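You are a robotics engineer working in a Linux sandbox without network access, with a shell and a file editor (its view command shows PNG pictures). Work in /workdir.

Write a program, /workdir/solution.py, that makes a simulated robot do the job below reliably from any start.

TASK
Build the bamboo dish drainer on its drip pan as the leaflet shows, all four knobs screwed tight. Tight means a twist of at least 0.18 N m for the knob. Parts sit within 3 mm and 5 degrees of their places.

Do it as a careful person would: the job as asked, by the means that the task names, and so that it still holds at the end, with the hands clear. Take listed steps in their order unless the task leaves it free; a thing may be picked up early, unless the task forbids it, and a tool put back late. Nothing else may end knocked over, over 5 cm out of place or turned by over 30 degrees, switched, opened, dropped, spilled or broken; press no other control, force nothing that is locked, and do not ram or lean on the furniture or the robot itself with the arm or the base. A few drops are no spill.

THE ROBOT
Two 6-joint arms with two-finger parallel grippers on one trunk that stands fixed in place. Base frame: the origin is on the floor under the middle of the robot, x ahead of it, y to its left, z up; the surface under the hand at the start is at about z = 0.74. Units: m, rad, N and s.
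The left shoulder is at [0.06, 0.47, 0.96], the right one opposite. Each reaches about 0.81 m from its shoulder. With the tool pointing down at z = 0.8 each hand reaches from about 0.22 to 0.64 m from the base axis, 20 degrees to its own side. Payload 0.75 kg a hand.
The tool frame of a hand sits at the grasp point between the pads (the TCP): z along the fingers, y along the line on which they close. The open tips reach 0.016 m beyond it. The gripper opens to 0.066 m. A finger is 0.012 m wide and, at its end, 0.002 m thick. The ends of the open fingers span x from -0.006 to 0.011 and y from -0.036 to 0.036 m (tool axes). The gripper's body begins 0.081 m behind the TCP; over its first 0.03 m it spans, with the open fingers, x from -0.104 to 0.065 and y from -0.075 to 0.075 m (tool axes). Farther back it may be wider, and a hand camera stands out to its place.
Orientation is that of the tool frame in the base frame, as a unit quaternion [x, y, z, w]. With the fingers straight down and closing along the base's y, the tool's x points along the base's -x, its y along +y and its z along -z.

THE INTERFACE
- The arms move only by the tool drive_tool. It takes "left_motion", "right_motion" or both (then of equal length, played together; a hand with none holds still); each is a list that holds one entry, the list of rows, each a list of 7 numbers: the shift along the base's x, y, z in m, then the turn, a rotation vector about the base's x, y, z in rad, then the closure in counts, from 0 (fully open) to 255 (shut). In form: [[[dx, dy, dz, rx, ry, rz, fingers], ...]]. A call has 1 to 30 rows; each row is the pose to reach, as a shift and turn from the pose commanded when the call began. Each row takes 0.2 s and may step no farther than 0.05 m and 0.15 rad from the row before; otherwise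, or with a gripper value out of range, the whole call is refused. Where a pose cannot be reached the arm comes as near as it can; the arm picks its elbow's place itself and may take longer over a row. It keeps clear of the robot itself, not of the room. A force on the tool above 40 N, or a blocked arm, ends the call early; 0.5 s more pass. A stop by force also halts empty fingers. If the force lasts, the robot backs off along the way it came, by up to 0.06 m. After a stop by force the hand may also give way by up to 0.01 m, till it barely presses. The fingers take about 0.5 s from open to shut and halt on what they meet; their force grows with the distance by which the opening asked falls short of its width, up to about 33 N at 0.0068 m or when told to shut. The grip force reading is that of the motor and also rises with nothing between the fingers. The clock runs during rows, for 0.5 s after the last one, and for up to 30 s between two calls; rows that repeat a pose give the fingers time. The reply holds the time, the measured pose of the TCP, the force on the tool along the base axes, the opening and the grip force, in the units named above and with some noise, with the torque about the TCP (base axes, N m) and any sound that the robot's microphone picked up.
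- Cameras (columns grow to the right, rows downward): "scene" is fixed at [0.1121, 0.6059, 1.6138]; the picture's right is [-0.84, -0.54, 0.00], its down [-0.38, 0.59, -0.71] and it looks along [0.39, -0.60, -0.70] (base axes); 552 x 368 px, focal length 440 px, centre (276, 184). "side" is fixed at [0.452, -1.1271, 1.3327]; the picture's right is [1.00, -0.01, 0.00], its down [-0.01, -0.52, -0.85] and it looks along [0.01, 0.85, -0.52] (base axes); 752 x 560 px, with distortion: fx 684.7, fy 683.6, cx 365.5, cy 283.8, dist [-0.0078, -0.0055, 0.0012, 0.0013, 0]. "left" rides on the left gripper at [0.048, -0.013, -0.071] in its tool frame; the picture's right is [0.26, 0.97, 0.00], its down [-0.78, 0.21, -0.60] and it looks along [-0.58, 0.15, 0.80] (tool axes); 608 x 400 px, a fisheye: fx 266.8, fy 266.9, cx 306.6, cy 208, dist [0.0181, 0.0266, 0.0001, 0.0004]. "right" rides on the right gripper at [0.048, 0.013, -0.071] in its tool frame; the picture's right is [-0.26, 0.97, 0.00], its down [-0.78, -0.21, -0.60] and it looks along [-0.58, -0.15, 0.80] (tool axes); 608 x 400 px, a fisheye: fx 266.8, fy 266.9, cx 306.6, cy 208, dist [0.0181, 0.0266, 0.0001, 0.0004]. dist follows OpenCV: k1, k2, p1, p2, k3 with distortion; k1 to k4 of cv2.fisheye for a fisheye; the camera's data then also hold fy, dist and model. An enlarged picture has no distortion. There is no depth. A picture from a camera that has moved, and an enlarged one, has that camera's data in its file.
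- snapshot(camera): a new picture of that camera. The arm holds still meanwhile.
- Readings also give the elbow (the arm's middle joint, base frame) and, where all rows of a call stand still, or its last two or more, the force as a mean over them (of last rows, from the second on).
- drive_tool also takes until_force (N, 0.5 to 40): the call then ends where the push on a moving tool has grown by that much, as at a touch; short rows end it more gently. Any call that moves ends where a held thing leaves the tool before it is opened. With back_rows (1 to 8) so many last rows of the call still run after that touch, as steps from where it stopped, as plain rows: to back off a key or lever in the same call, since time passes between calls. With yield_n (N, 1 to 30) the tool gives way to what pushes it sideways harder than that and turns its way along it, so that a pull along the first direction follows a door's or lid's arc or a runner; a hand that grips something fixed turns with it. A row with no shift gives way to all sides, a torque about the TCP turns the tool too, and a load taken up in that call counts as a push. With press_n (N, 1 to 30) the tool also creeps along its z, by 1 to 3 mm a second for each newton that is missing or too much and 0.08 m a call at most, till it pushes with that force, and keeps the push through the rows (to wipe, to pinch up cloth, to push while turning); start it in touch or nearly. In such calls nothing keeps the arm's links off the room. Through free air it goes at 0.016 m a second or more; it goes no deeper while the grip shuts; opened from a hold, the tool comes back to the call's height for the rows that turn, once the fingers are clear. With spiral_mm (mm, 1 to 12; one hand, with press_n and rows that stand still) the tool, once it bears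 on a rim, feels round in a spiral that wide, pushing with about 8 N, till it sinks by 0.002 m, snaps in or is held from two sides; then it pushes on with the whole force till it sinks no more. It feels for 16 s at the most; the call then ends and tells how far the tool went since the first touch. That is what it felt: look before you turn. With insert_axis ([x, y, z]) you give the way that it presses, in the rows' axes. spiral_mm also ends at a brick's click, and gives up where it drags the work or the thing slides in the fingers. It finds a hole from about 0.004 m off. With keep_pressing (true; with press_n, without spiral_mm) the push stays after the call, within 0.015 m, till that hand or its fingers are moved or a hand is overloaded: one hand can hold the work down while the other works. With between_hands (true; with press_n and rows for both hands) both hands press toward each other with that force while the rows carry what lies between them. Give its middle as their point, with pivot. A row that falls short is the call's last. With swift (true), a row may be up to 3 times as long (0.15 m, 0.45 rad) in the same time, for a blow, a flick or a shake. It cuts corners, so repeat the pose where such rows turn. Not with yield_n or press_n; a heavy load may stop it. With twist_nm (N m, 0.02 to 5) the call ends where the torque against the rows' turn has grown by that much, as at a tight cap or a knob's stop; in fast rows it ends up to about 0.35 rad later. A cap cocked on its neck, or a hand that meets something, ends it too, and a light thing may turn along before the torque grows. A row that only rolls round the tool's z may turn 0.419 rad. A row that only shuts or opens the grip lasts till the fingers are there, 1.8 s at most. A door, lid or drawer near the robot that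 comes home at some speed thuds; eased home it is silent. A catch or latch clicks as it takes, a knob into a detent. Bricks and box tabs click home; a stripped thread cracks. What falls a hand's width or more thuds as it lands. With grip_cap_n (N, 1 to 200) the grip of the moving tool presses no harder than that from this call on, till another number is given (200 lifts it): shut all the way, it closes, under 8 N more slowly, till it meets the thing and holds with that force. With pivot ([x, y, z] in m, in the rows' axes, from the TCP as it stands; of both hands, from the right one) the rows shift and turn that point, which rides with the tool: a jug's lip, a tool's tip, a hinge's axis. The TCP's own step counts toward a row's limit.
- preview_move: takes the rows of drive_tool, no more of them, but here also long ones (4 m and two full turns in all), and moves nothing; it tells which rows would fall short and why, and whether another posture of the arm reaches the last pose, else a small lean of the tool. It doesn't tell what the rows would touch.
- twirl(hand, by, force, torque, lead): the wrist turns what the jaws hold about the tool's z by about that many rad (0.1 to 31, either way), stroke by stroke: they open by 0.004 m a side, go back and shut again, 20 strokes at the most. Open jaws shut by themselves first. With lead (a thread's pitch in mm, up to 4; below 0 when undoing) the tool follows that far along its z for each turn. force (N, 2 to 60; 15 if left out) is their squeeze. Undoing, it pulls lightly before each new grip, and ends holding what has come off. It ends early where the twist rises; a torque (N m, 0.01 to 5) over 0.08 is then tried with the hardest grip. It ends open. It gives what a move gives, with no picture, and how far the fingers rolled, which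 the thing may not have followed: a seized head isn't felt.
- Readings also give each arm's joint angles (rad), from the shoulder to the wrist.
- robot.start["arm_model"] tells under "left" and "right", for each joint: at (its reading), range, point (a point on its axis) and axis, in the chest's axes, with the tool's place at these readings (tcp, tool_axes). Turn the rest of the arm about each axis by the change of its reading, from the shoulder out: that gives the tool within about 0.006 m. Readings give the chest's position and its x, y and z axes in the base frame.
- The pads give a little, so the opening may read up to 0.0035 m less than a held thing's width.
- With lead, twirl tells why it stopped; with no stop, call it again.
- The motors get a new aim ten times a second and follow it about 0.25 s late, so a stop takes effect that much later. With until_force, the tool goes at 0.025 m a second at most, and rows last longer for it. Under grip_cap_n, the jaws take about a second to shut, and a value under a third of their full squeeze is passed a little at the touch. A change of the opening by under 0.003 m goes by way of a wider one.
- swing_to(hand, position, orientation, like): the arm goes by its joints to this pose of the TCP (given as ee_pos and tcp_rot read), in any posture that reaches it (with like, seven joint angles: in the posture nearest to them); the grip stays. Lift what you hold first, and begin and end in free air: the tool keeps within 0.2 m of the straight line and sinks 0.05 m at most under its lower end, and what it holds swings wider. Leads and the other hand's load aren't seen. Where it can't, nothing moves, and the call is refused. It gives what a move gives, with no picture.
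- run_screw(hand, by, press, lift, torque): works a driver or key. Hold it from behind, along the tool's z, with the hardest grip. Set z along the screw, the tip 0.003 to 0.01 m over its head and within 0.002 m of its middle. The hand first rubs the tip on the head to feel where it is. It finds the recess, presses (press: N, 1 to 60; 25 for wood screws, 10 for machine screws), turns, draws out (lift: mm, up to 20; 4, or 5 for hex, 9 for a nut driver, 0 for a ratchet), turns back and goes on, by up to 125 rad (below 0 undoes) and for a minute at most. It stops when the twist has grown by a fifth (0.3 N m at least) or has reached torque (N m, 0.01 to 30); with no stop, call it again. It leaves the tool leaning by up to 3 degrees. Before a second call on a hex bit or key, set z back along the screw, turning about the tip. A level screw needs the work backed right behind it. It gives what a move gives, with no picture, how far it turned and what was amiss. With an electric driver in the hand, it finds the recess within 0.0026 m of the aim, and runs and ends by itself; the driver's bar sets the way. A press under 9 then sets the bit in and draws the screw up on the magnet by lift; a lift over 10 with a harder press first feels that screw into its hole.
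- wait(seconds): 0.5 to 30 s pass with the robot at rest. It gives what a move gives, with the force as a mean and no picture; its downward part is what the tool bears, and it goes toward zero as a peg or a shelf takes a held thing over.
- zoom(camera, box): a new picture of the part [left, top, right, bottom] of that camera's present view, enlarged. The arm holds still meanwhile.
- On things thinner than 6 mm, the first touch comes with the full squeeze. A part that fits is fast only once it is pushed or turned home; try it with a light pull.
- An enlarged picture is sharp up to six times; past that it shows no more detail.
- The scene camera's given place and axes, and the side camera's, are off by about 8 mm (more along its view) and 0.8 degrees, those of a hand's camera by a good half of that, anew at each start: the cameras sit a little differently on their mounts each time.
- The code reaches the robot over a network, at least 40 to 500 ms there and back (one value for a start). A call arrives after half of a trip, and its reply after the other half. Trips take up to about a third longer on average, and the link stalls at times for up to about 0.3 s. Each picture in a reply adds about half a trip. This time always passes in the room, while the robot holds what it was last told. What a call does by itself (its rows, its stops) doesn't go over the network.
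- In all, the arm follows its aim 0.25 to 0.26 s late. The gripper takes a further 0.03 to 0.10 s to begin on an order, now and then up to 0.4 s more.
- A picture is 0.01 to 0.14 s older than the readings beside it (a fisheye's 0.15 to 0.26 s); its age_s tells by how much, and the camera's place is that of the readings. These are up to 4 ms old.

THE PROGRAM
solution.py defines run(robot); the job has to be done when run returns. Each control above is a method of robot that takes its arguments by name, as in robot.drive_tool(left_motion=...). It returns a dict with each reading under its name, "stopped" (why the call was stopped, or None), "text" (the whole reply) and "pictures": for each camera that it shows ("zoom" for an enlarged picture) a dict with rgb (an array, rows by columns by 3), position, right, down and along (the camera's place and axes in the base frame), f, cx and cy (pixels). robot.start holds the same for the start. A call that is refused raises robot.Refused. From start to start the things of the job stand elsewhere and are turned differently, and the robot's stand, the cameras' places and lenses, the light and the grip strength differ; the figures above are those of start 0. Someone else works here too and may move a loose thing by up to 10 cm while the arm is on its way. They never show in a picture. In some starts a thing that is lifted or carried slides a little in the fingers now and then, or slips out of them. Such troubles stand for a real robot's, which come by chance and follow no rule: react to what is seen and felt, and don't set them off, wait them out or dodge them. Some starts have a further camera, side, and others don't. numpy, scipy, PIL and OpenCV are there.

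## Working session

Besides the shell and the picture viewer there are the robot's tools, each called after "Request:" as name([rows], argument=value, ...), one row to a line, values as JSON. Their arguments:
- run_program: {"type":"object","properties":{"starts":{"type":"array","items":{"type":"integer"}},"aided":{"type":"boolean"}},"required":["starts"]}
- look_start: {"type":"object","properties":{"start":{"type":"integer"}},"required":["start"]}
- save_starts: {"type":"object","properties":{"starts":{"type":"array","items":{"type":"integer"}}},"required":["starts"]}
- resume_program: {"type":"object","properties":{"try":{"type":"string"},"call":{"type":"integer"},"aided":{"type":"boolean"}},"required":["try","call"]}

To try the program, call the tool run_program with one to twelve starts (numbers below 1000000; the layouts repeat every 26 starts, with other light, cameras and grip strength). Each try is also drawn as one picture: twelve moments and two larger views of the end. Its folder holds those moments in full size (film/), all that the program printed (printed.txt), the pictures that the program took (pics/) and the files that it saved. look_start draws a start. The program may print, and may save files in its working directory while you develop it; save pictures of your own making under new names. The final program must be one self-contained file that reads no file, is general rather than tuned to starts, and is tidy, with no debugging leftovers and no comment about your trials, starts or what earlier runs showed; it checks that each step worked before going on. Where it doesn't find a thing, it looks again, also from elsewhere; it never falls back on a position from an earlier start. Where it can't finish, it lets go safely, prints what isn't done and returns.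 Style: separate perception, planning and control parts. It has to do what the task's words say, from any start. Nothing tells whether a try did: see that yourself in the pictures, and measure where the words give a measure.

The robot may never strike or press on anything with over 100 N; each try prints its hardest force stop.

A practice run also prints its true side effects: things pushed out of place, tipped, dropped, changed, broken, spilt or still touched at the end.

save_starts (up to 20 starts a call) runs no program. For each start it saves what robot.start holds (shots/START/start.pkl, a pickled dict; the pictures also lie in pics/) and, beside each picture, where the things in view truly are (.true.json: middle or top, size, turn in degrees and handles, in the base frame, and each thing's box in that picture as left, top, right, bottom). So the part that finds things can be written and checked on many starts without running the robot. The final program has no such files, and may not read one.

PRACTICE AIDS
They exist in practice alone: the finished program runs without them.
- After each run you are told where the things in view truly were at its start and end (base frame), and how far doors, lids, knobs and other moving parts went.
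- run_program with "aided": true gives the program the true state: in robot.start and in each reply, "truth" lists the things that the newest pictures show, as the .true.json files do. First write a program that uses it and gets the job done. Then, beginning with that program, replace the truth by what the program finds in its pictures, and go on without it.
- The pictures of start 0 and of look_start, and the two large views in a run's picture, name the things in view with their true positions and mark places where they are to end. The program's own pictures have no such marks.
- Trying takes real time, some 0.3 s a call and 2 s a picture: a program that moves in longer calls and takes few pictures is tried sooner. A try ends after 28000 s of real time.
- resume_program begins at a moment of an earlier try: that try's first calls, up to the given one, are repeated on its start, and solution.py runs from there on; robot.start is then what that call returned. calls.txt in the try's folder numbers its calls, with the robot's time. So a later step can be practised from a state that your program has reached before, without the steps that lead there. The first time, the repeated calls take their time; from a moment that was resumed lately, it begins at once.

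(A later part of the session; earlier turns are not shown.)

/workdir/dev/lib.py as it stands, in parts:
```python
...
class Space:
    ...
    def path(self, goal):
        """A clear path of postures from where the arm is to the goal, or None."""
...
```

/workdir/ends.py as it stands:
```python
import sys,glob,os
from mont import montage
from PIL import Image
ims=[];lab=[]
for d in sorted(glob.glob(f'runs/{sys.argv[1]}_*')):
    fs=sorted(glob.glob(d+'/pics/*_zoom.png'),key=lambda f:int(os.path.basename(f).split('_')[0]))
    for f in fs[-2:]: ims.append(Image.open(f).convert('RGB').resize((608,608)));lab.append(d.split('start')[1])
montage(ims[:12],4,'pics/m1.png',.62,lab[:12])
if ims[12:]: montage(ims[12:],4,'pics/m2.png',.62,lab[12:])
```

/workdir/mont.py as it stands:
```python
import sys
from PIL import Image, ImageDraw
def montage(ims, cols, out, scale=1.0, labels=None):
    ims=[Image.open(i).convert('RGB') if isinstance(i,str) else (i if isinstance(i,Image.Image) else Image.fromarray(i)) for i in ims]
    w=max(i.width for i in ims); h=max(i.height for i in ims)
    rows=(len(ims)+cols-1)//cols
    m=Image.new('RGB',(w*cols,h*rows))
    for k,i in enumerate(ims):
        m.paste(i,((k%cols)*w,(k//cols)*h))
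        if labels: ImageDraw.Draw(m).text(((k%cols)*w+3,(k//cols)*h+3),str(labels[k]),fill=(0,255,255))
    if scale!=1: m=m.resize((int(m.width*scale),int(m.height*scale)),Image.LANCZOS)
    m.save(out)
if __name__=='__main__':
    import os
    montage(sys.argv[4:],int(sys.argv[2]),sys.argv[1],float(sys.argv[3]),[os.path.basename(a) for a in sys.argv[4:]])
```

```bash
cd /workdir && cp solution.py dev/solution_048.py && python3 ends.py 048 && cat pattern.py && for d in runs/048_*; do echo -n "${d##*start}: "; python3 pattern.py ${d#runs/} | tr '\n' ' ' | cut -c1-420; echo; done
```

```text
import sys
d='runs/'+sys.argv[1];o='';t0=0
for l in open(d+'/calls.txt'):
    w=l.split();n=int(w[0]);t=float(w[1])
    if n%100==1: o+='\n%4d '%n
    o+='.' if w[3]=='zoom' else str(min(int(t-t0),9));t0=t
print(o)
312:     1 34.2.2.3.3.2.2.4.33.2.2.2.2.2.2.4.9.11115.1111.7.111116.1111.8.11111161.1111.4.1111113.1111.460.1111  101 1411114..9.1111454..12..111111111111..11..5.111112.1111.4.111151..16..1111111111111..11..22..7.11116  201 33..13..111111..14..1111111111..11..5.111153..16..11111..11..5.11114633..1111112..11..23..111111..11  301 ..83.11113733..1111111..13..11111..11..83.11113633..1111112..13..111111111..11..24..3.1111163..1

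314:     1 34.2.2.3.3.2.2.4.23.2.2.2.2.2.1.4.9.111112.1111.9.11111116.1111.8.1111114.11111.9.111111112.1111.33.  101 11111411113..9.1111612..14..111111111111..11..5.111111453..14..111111111111..11..22..3.1111151..13..  201 1111111111..11..1..4.111114..13..11111111..11..4.1111143..12..12..111111..11..72.111111721..12..1111  301 1..11..82.1111173.1111.1.1111121..14..11111111111..11..33..4.111142..13..14..1111111..11..3.1111

317:     1 35.2.2.4.3.2.2.5.33.2.2.3.2.2.2.4.9.1111115.3111.92.111115.1111.33.1111111311114..91.111115..12..111  101 11111..21..72.1111464..33..5111111..55..3111111111..41..52..4.11111153..14..1111111..14..1111111111.  201 .11..2.11111132..12..11111..14..111111..14..11111..11..5.11111113733..211111722..15..11111..11..6.11  301 114735..211111721..15..1111111111..21..7.11111113735..211111111722..14..34..111111..21..32..5.11

319:     1 34.2.2.3.3.2.2.5.23.2.2.2.2.2.2.4.9.11111114.1111.9.11114.3111.6.1111161.1111.80.11113.1111.36.11113  101 11112..9.1111152..15..11111111..11..5.1111112.1111.4.111153..14..33..111111111111..11..34..6.1111624  201 ..13..11111..11..3.111142..13..11111..21..72.1111632..13..111111..11..5.1111234..14..1111111..11..5.  301 111113633..111111112..12..111111..11..2..5.1111445..16..1111111..21..3.1111111732..12..1111111..

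320:     1 35.2.2.4.3.2.3.5.33.2.2.3.3.2.2.5.9.1111114.11111.5.211112.1111.46.1111311113..9.1111173..15713..14.  101 .21111..171..21111111..21..5.1111114726..3121114..34..31111111111..32..44..71.111111734..23..2111111  201 111..21..72.211111733..14..1111111111..21..5.1111244..14..111111111..21..5.2111744..14..1111111111..  301 21..82.1111114733..11111112..22..21111111..21..32..4.11111544..14..211111111111..21..6.1111343..

322:     1 34.2.2.3.3.2.2.4.23.2.2.2.2.2.1.4.9.111114.3111.8.11115.1111.7.1111115.1111.7.111113.1111.360.111411  101 1113..9.1111613..161..11111111111..11..6.1111462..12..1111111111111..11..22..3.23.2.5.1.4.111153..14  201 ..1111111..11..72.11111111631..15..11111111101..16..1111111..16..111111..11..72.11111622..14..111111  301 11..11..5.111151..13..111111..11..5.11116.1111.5.11111142..14..11111101..15..1111111..11..33..4.

323:     1 35.2.2.4.3.2.2.5.33.2.2.3.3.2.2.5.9.111113.1111.7.111111115.11111.8.111126.1111.36.111411113..9.1111  101 53..15..11111111..11..5.111114723..211121124..13..111111111..11..33..4.111111343..16..111111..21..4.  201 11111143..16..111111..21..72.111111732..13..1111111111..11..4.111142..14..111111..14..11111..11..4.1  301 111141..25..11111111..16..1111111..11..44..4.1111712..23..1111111..21..4.1111111443..15..1111111

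326:     1 34.2.2.3.3.2.2.4.23.2.2.2.2.2.1.4.9.11111115.101111.4.1110110116.1111.35.101011013111116..9.11101011  101 443..12..11011101..21..4.11113.111.4.1111011153..13..33..110110111..13..33..101101110110..11..51..5.  201 1111141..161..10101..11..4.11011632..12..1101011..11..4.11101142..13..1101101101..11..5.111115.1111.  301 2.111011114623..1011113..12..1011011111..11..5.111011333..101111113..13..11011011..11..21..4.111

327:     1 35.2.2.3.3.2.2.5.33.2.2.3.2.2.2.4.9.1111114.1111.9.111112.1111.9.93.111114.1111.9.111112.1111.6.3111  101 11122.3.6.3.9.11116.1111.33.11111411113..9.1111712..14..11111111..11..6.111114713..13..1111111..11..  201 22..5.111143..12..11111..21..5.111144..13..111111..21..6.111111732..13..111111..21..73.1111733..12..  301 1111111..11..72.1111723..13..111111..11..24..3.111142..14..1111111..11..2.11111345..164..1111111

328:     1 34.2.2.3.3.2.2.4.23.2.2.2.2.2.1.4.9.1111116.3011.6.111111112.1111.5.24.5.5.2.4.111113.1011.43.111110  101 11311113..9.111112612..12..10110110..11..5.111114613..12..101011011011..11..23..6.1111613..12..10110  201 ..11..72.1111632..13..110110101..11..72.1111633..13..111110..11..70.1101145..14..11111..11..6.110124  301 633..1011111..13..111110..11..2..3.1111660..15..1011011..11..82.111113634..3011111..12..11011011

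332:     1 34.2.2.3.3.2.2.5.33.2.2.2.2.2.2.4.9.1111116.1111.9.11116.1111.9.9.111114.1111.9.9.111173.1111.8.1111  101 6.1111.5.11115.2111.3.11111112.11111.33.111511112..9.1111712..15..1111111..14..111111111..11..6.1111  201 11111462..13..2111111111..35..13..1111111111..11..23..4.111152..13..111111..11..3.11111443..15..1111  301 1..11..4.1111142..14..111111111..11..4.1111143..12..111111111..11..4.1111111133..14..11111..41..

334:     1 34.2.2.3.3.2.2.4.23.2.2.2.2.2.1.4.9.11114.1111.83.1111011164.111111.33.11011311113..9.1111152..12..1  101 011011011..11..4.1101101163..13..11011011..11..22..3.111114615..165..111011..11..73.111113633..13..1  201 110110110..11..82.11113633..1111111..12..1101101..11..71.111010112633..11111112..12..1011111..11..73  301 .1110113633..1111111..13..110110..11..33..3.1110114614..13..1110110..11..4.1111234..3111112..15.
```

View /workdir/pics/m1.png

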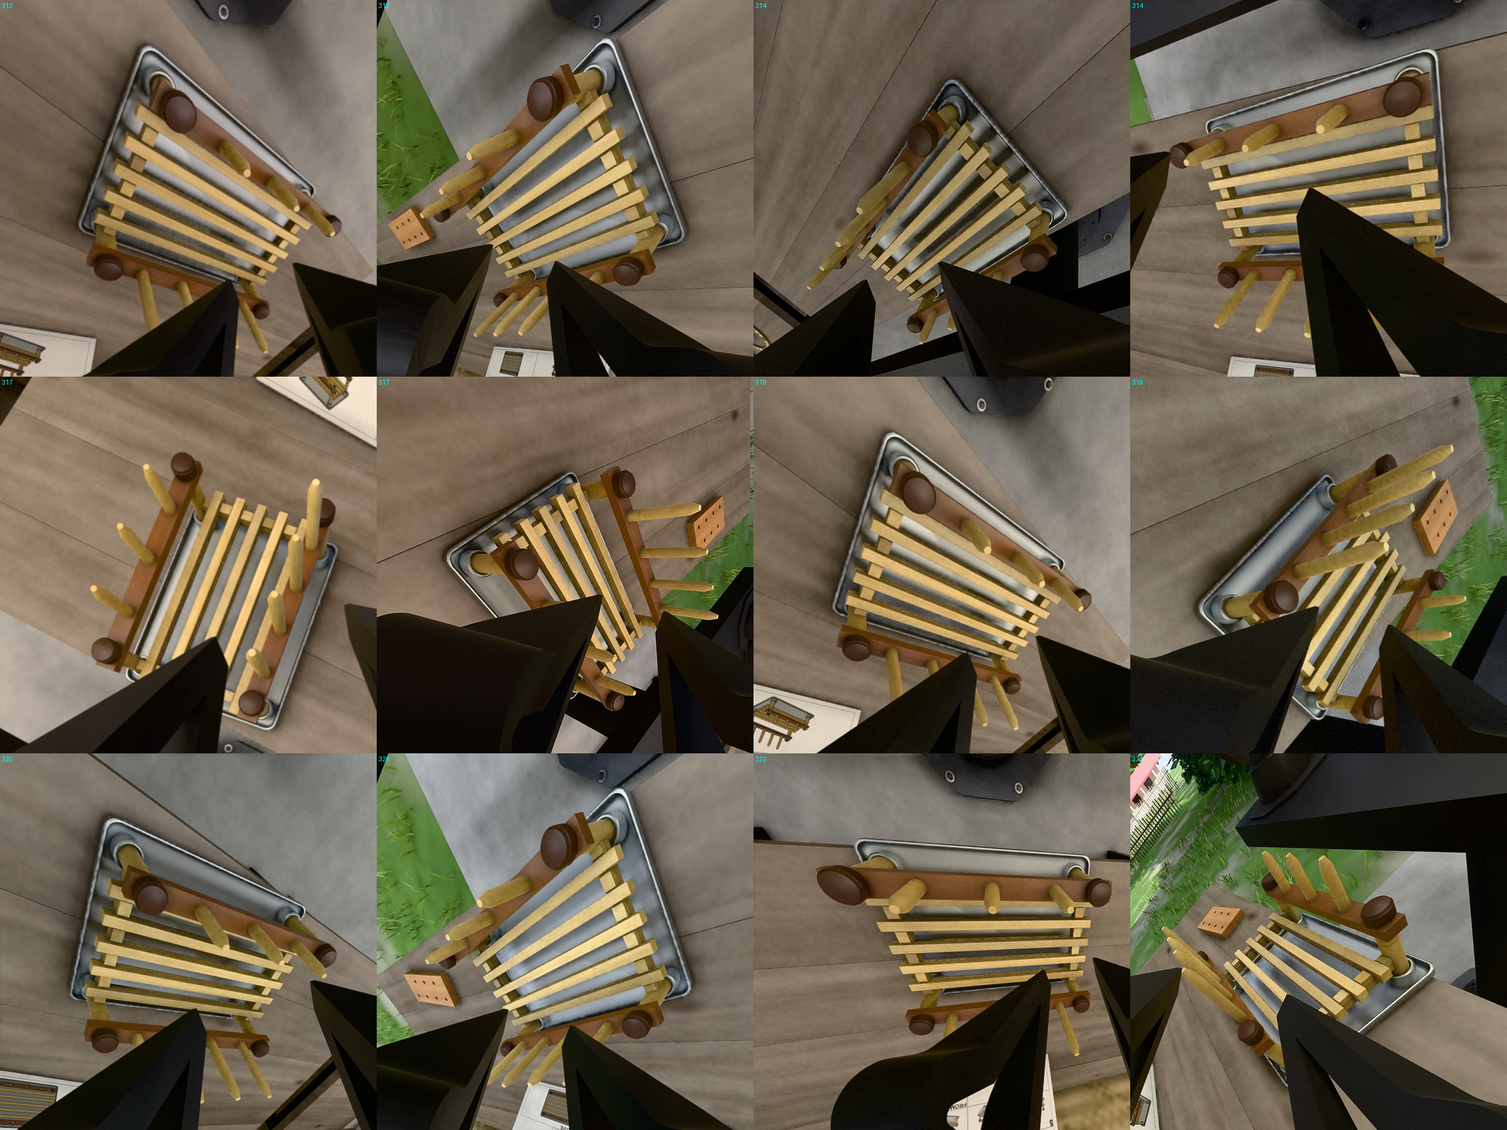

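View /workdir/pics/m2.png

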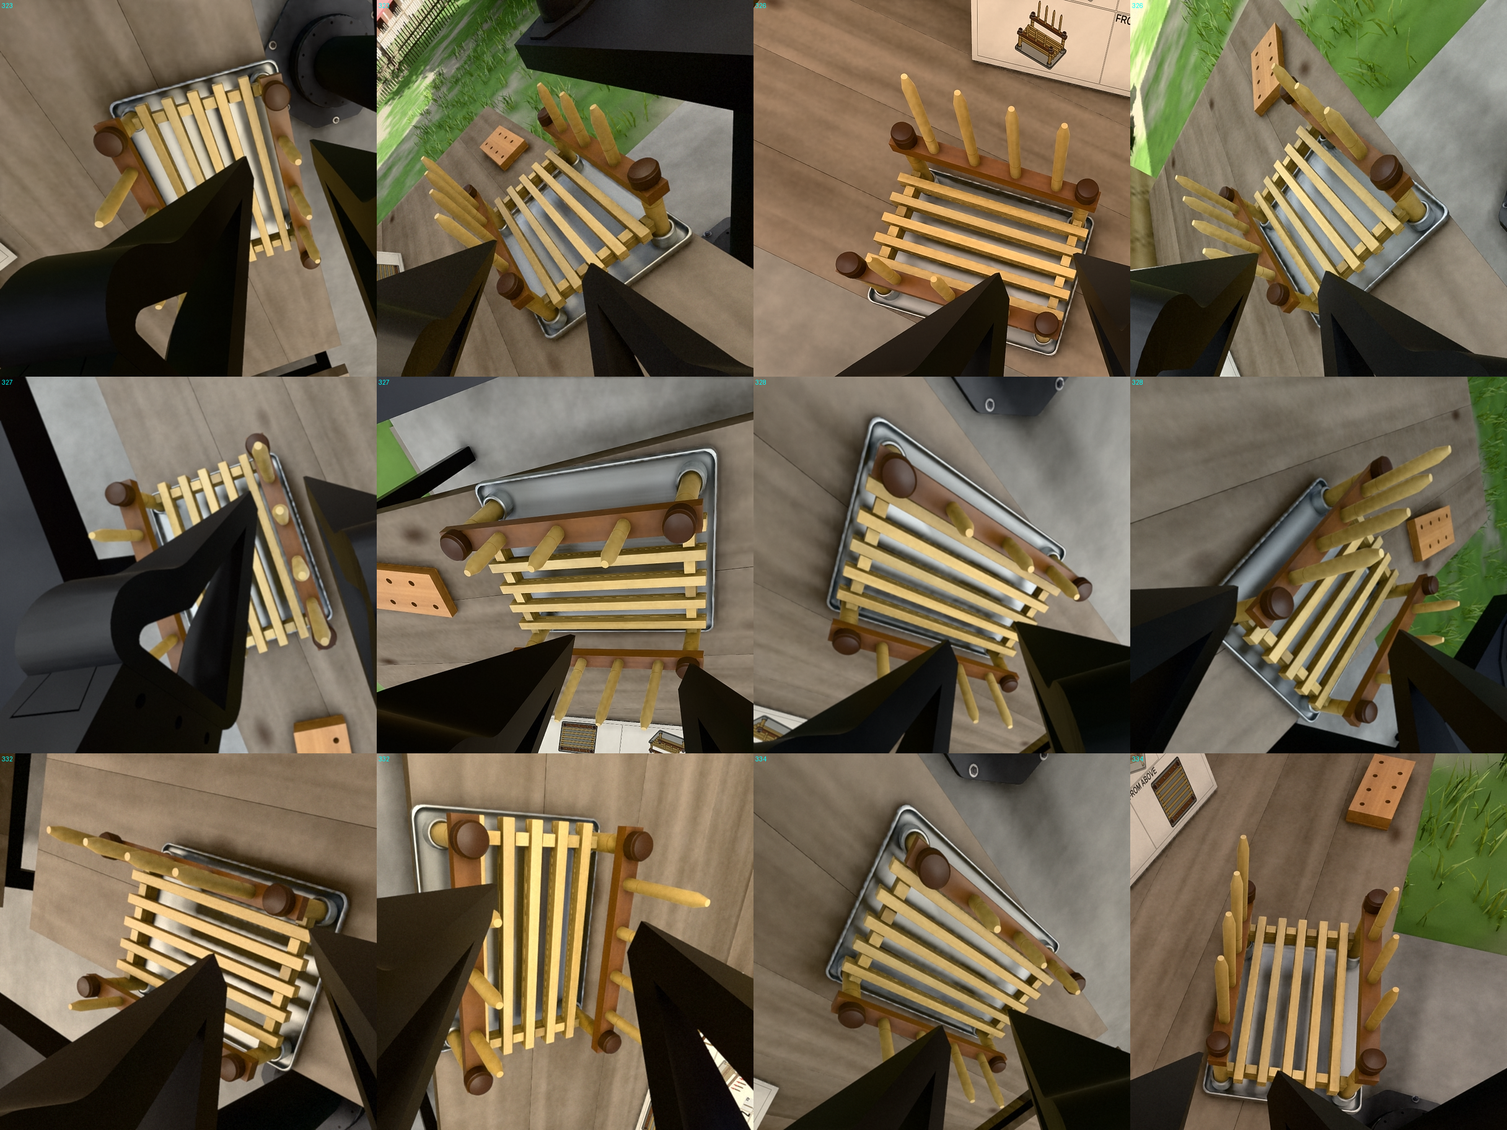

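```bash
cd /workdir && python3 - <<'EOF'
import glob,re
for d in sorted(glob.glob('runs/048_*')):
    o='';t0=0
    for l in open(d+'/calls.txt'):
        w=l.split();t=float(w[1]);o+='.' if w[3]=='zoom' else str(min(int(t-t0),9));t0=t
    found=[(m.start()+35,o[m.start()+18:m.start()+34]+'|'+m[0]) for m in re.finditer(r'(?<!\.)\.(?:\d{1,2}\.(?!\.)){2,}',o[34:])]
    tries=[(m.start()+1,m[0].count('..')) for m in re.finditer(r'(?:\d+\.\.){8,}',o)]
    print(d[-3:],found,'long fits',tries)
EOF
cat sheetn.py
```

```text
312 [] long fits [(415, 10)]
314 [] long fits []
317 [] long fits [(208, 8)]
319 [] long fits []
320 [(1228, '43..2111116.1111|.2.6.3.')] long fits [(957, 8), (1139, 15)]
322 [(179, '11111..11..22..3|.23.2.5.1.4.')] long fits [(219, 8)]
323 [] long fits []
326 [] long fits [(138, 9)]
327 [(63, '11.9.111112.1111|.9.93.'), (106, '1111.6.311111122|.3.6.3.9.')] long fits []
328 [(66, '6.111111112.1111|.5.24.5.5.2.4.')] long fits [(365, 8), (909, 9)]
332 [(62, '111.9.11116.1111|.9.9.'), (78, '.9.9.111114.1111|.9.9.'), (451, '.4.1111111111134|.2.5.4.6.')] long fits [(197, 8)]
334 [(463, '.210101112.20111|.4.3.')] long fits [(376, 8), (1003, 8)]
import sys,glob,os
from mont import montage
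from PIL import Image
d='runs/'+sys.argv[1];cols=int(sys.argv[2]);want=list(map(int,sys.argv[3:]))
zs=[int(l.split()[0]) for l in open(d+'/calls.txt') if 'zoom' in l]
fs=sorted(glob.glob(d+'/pics/*_zoom.png'),key=lambda f:int(os.path.basename(f).split('_')[0]))
S=1560//cols;sel=[(n,f) for n,f in zip(zs,fs) if n in want]
montage([Image.open(f).convert('RGB').resize((S,S),Image.LANCZOS) for n,f in sel],cols,'pics/m1.png',1,[n for n,f in sel])
```

```bash
cd /workdir && python3 - <<'EOF'
import glob,os
from mont import montage
from PIL import Image
ims=[];labs=[]
for s,n,back in ((320,1228,3),(322,179,1),(327,106,2),(328,66,2),(332,451,2),(334,463,3)):
    d=f'runs/048_start{s}'
    zs=[int(l.split()[0]) for l in open(d+'/calls.txt') if 'zoom' in l]
    fs=sorted(glob.glob(d+'/pics/*_zoom.png'),key=lambda f:int(os.path.basename(f).split('_')[0]))
    i=zs.index(n)-back
    for k in range(i,i+6):
        ims.append(Image.open(fs[k-len(zs)]).convert('RGB').resize((260,260),Image.LANCZOS));labs.append(f'{s}:{zs[k]}')
montage(ims,6,'pics/m1.png',1,labs)
EOF
python3 pattern.py 048_start320 | tail -3; python3 pattern.py 048_start332 | sed -n 6p;python3 pattern.py 048_start334 | sed -n 6p
```

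```text
1001 11111111111..11..84.2111125.1111.3.11112363..21111142..25..111111111..11..35..7.111233..16..1111111.
1101 .21..5.11111263..15..211111111..21..6.111234..23..111111..14..21111111..23..34..14..314..14..23..13.
1201 .34..14..3543..2111116.1111.2.6.3.1111242..14..111111..21..34..32
 401 3.111111133..15..34..11111111..11..4.1111111111134.2.5.4.6.111163..46..111111111..11..22..70.111162.
 401 101..15..11101101101..11..24..4.11113.21101111.210101112.20111.4.3.462.211124..14..111111..43.1.154.
```

View /workdir/pics/m1.png

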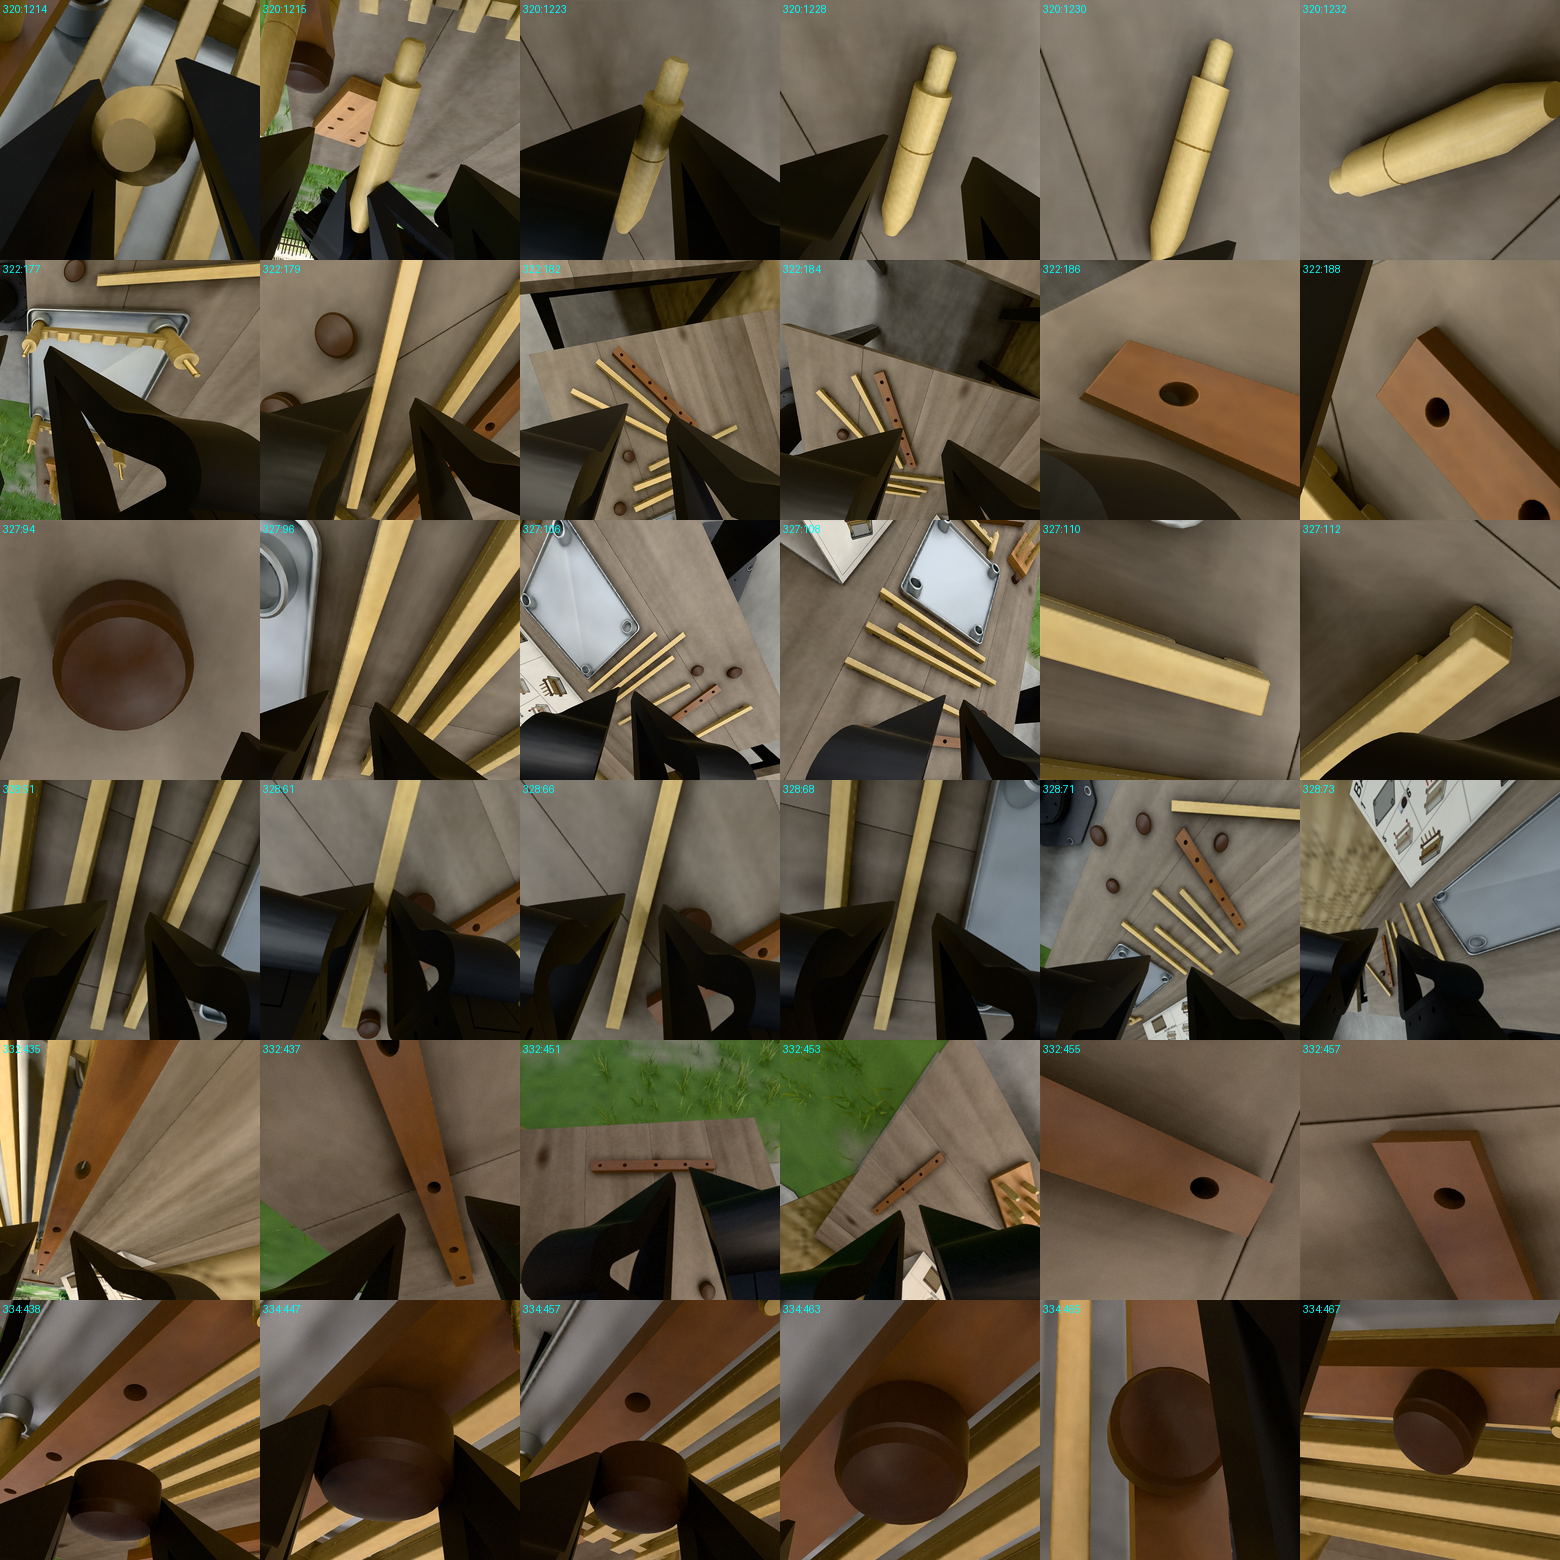

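```bash
cd /workdir && cmp solution.py dev/solution_048.py && wc -l solution.py && head -24 solution.py && grep -nE "TRACE|open\(|pickle|truth|sys\.path|imread|print\(|start [0-9]|TODO" solution.py; python3 - <<'EOF'
import ast,re,collections
s=open('solution.py').read();t=ast.parse(s);c=collections.Counter(re.findall(r'\w+',s))
names={n.name for n in ast.walk(t) if isinstance(n,(ast.FunctionDef,ast.ClassDef))}|{n.id for n in ast.walk(t) if isinstance(n,ast.Name)}|{a.asname or a.name for n in ast.walk(t) if isinstance(n,(ast.Import,ast.ImportFrom)) for a in n.names}
import builtins
print('used once:',[n for n in names if c[n]<2 and not hasattr(builtins,n)])
EOF
```

```text
2947 solution.py
"""Builds the bamboo dish drainer on its drip pan with a two-armed robot.

The file has these parts: geometry, the kit, the robot's kinematics, perception
(pictures to poses), planning (poses to grasps and places), control (the arms) and the job.
Lengths are in metres, angles in radians, poses are 4 x 4 matrices.
"""
import itertools
import time
from collections import Counter
from contextlib import suppress
from dataclasses import astuple, dataclass
from functools import cached_property

import cv2
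import numpy as np
from scipy.spatial import ConvexHull
from scipy.spatial.distance import cdist
from scipy.spatial.transform import Rotation

# ======================================================================================
# Geometry
# ======================================================================================

X, Y, Z = np.eye(3)
2947:    print(job.report())
used once: ['run']
```

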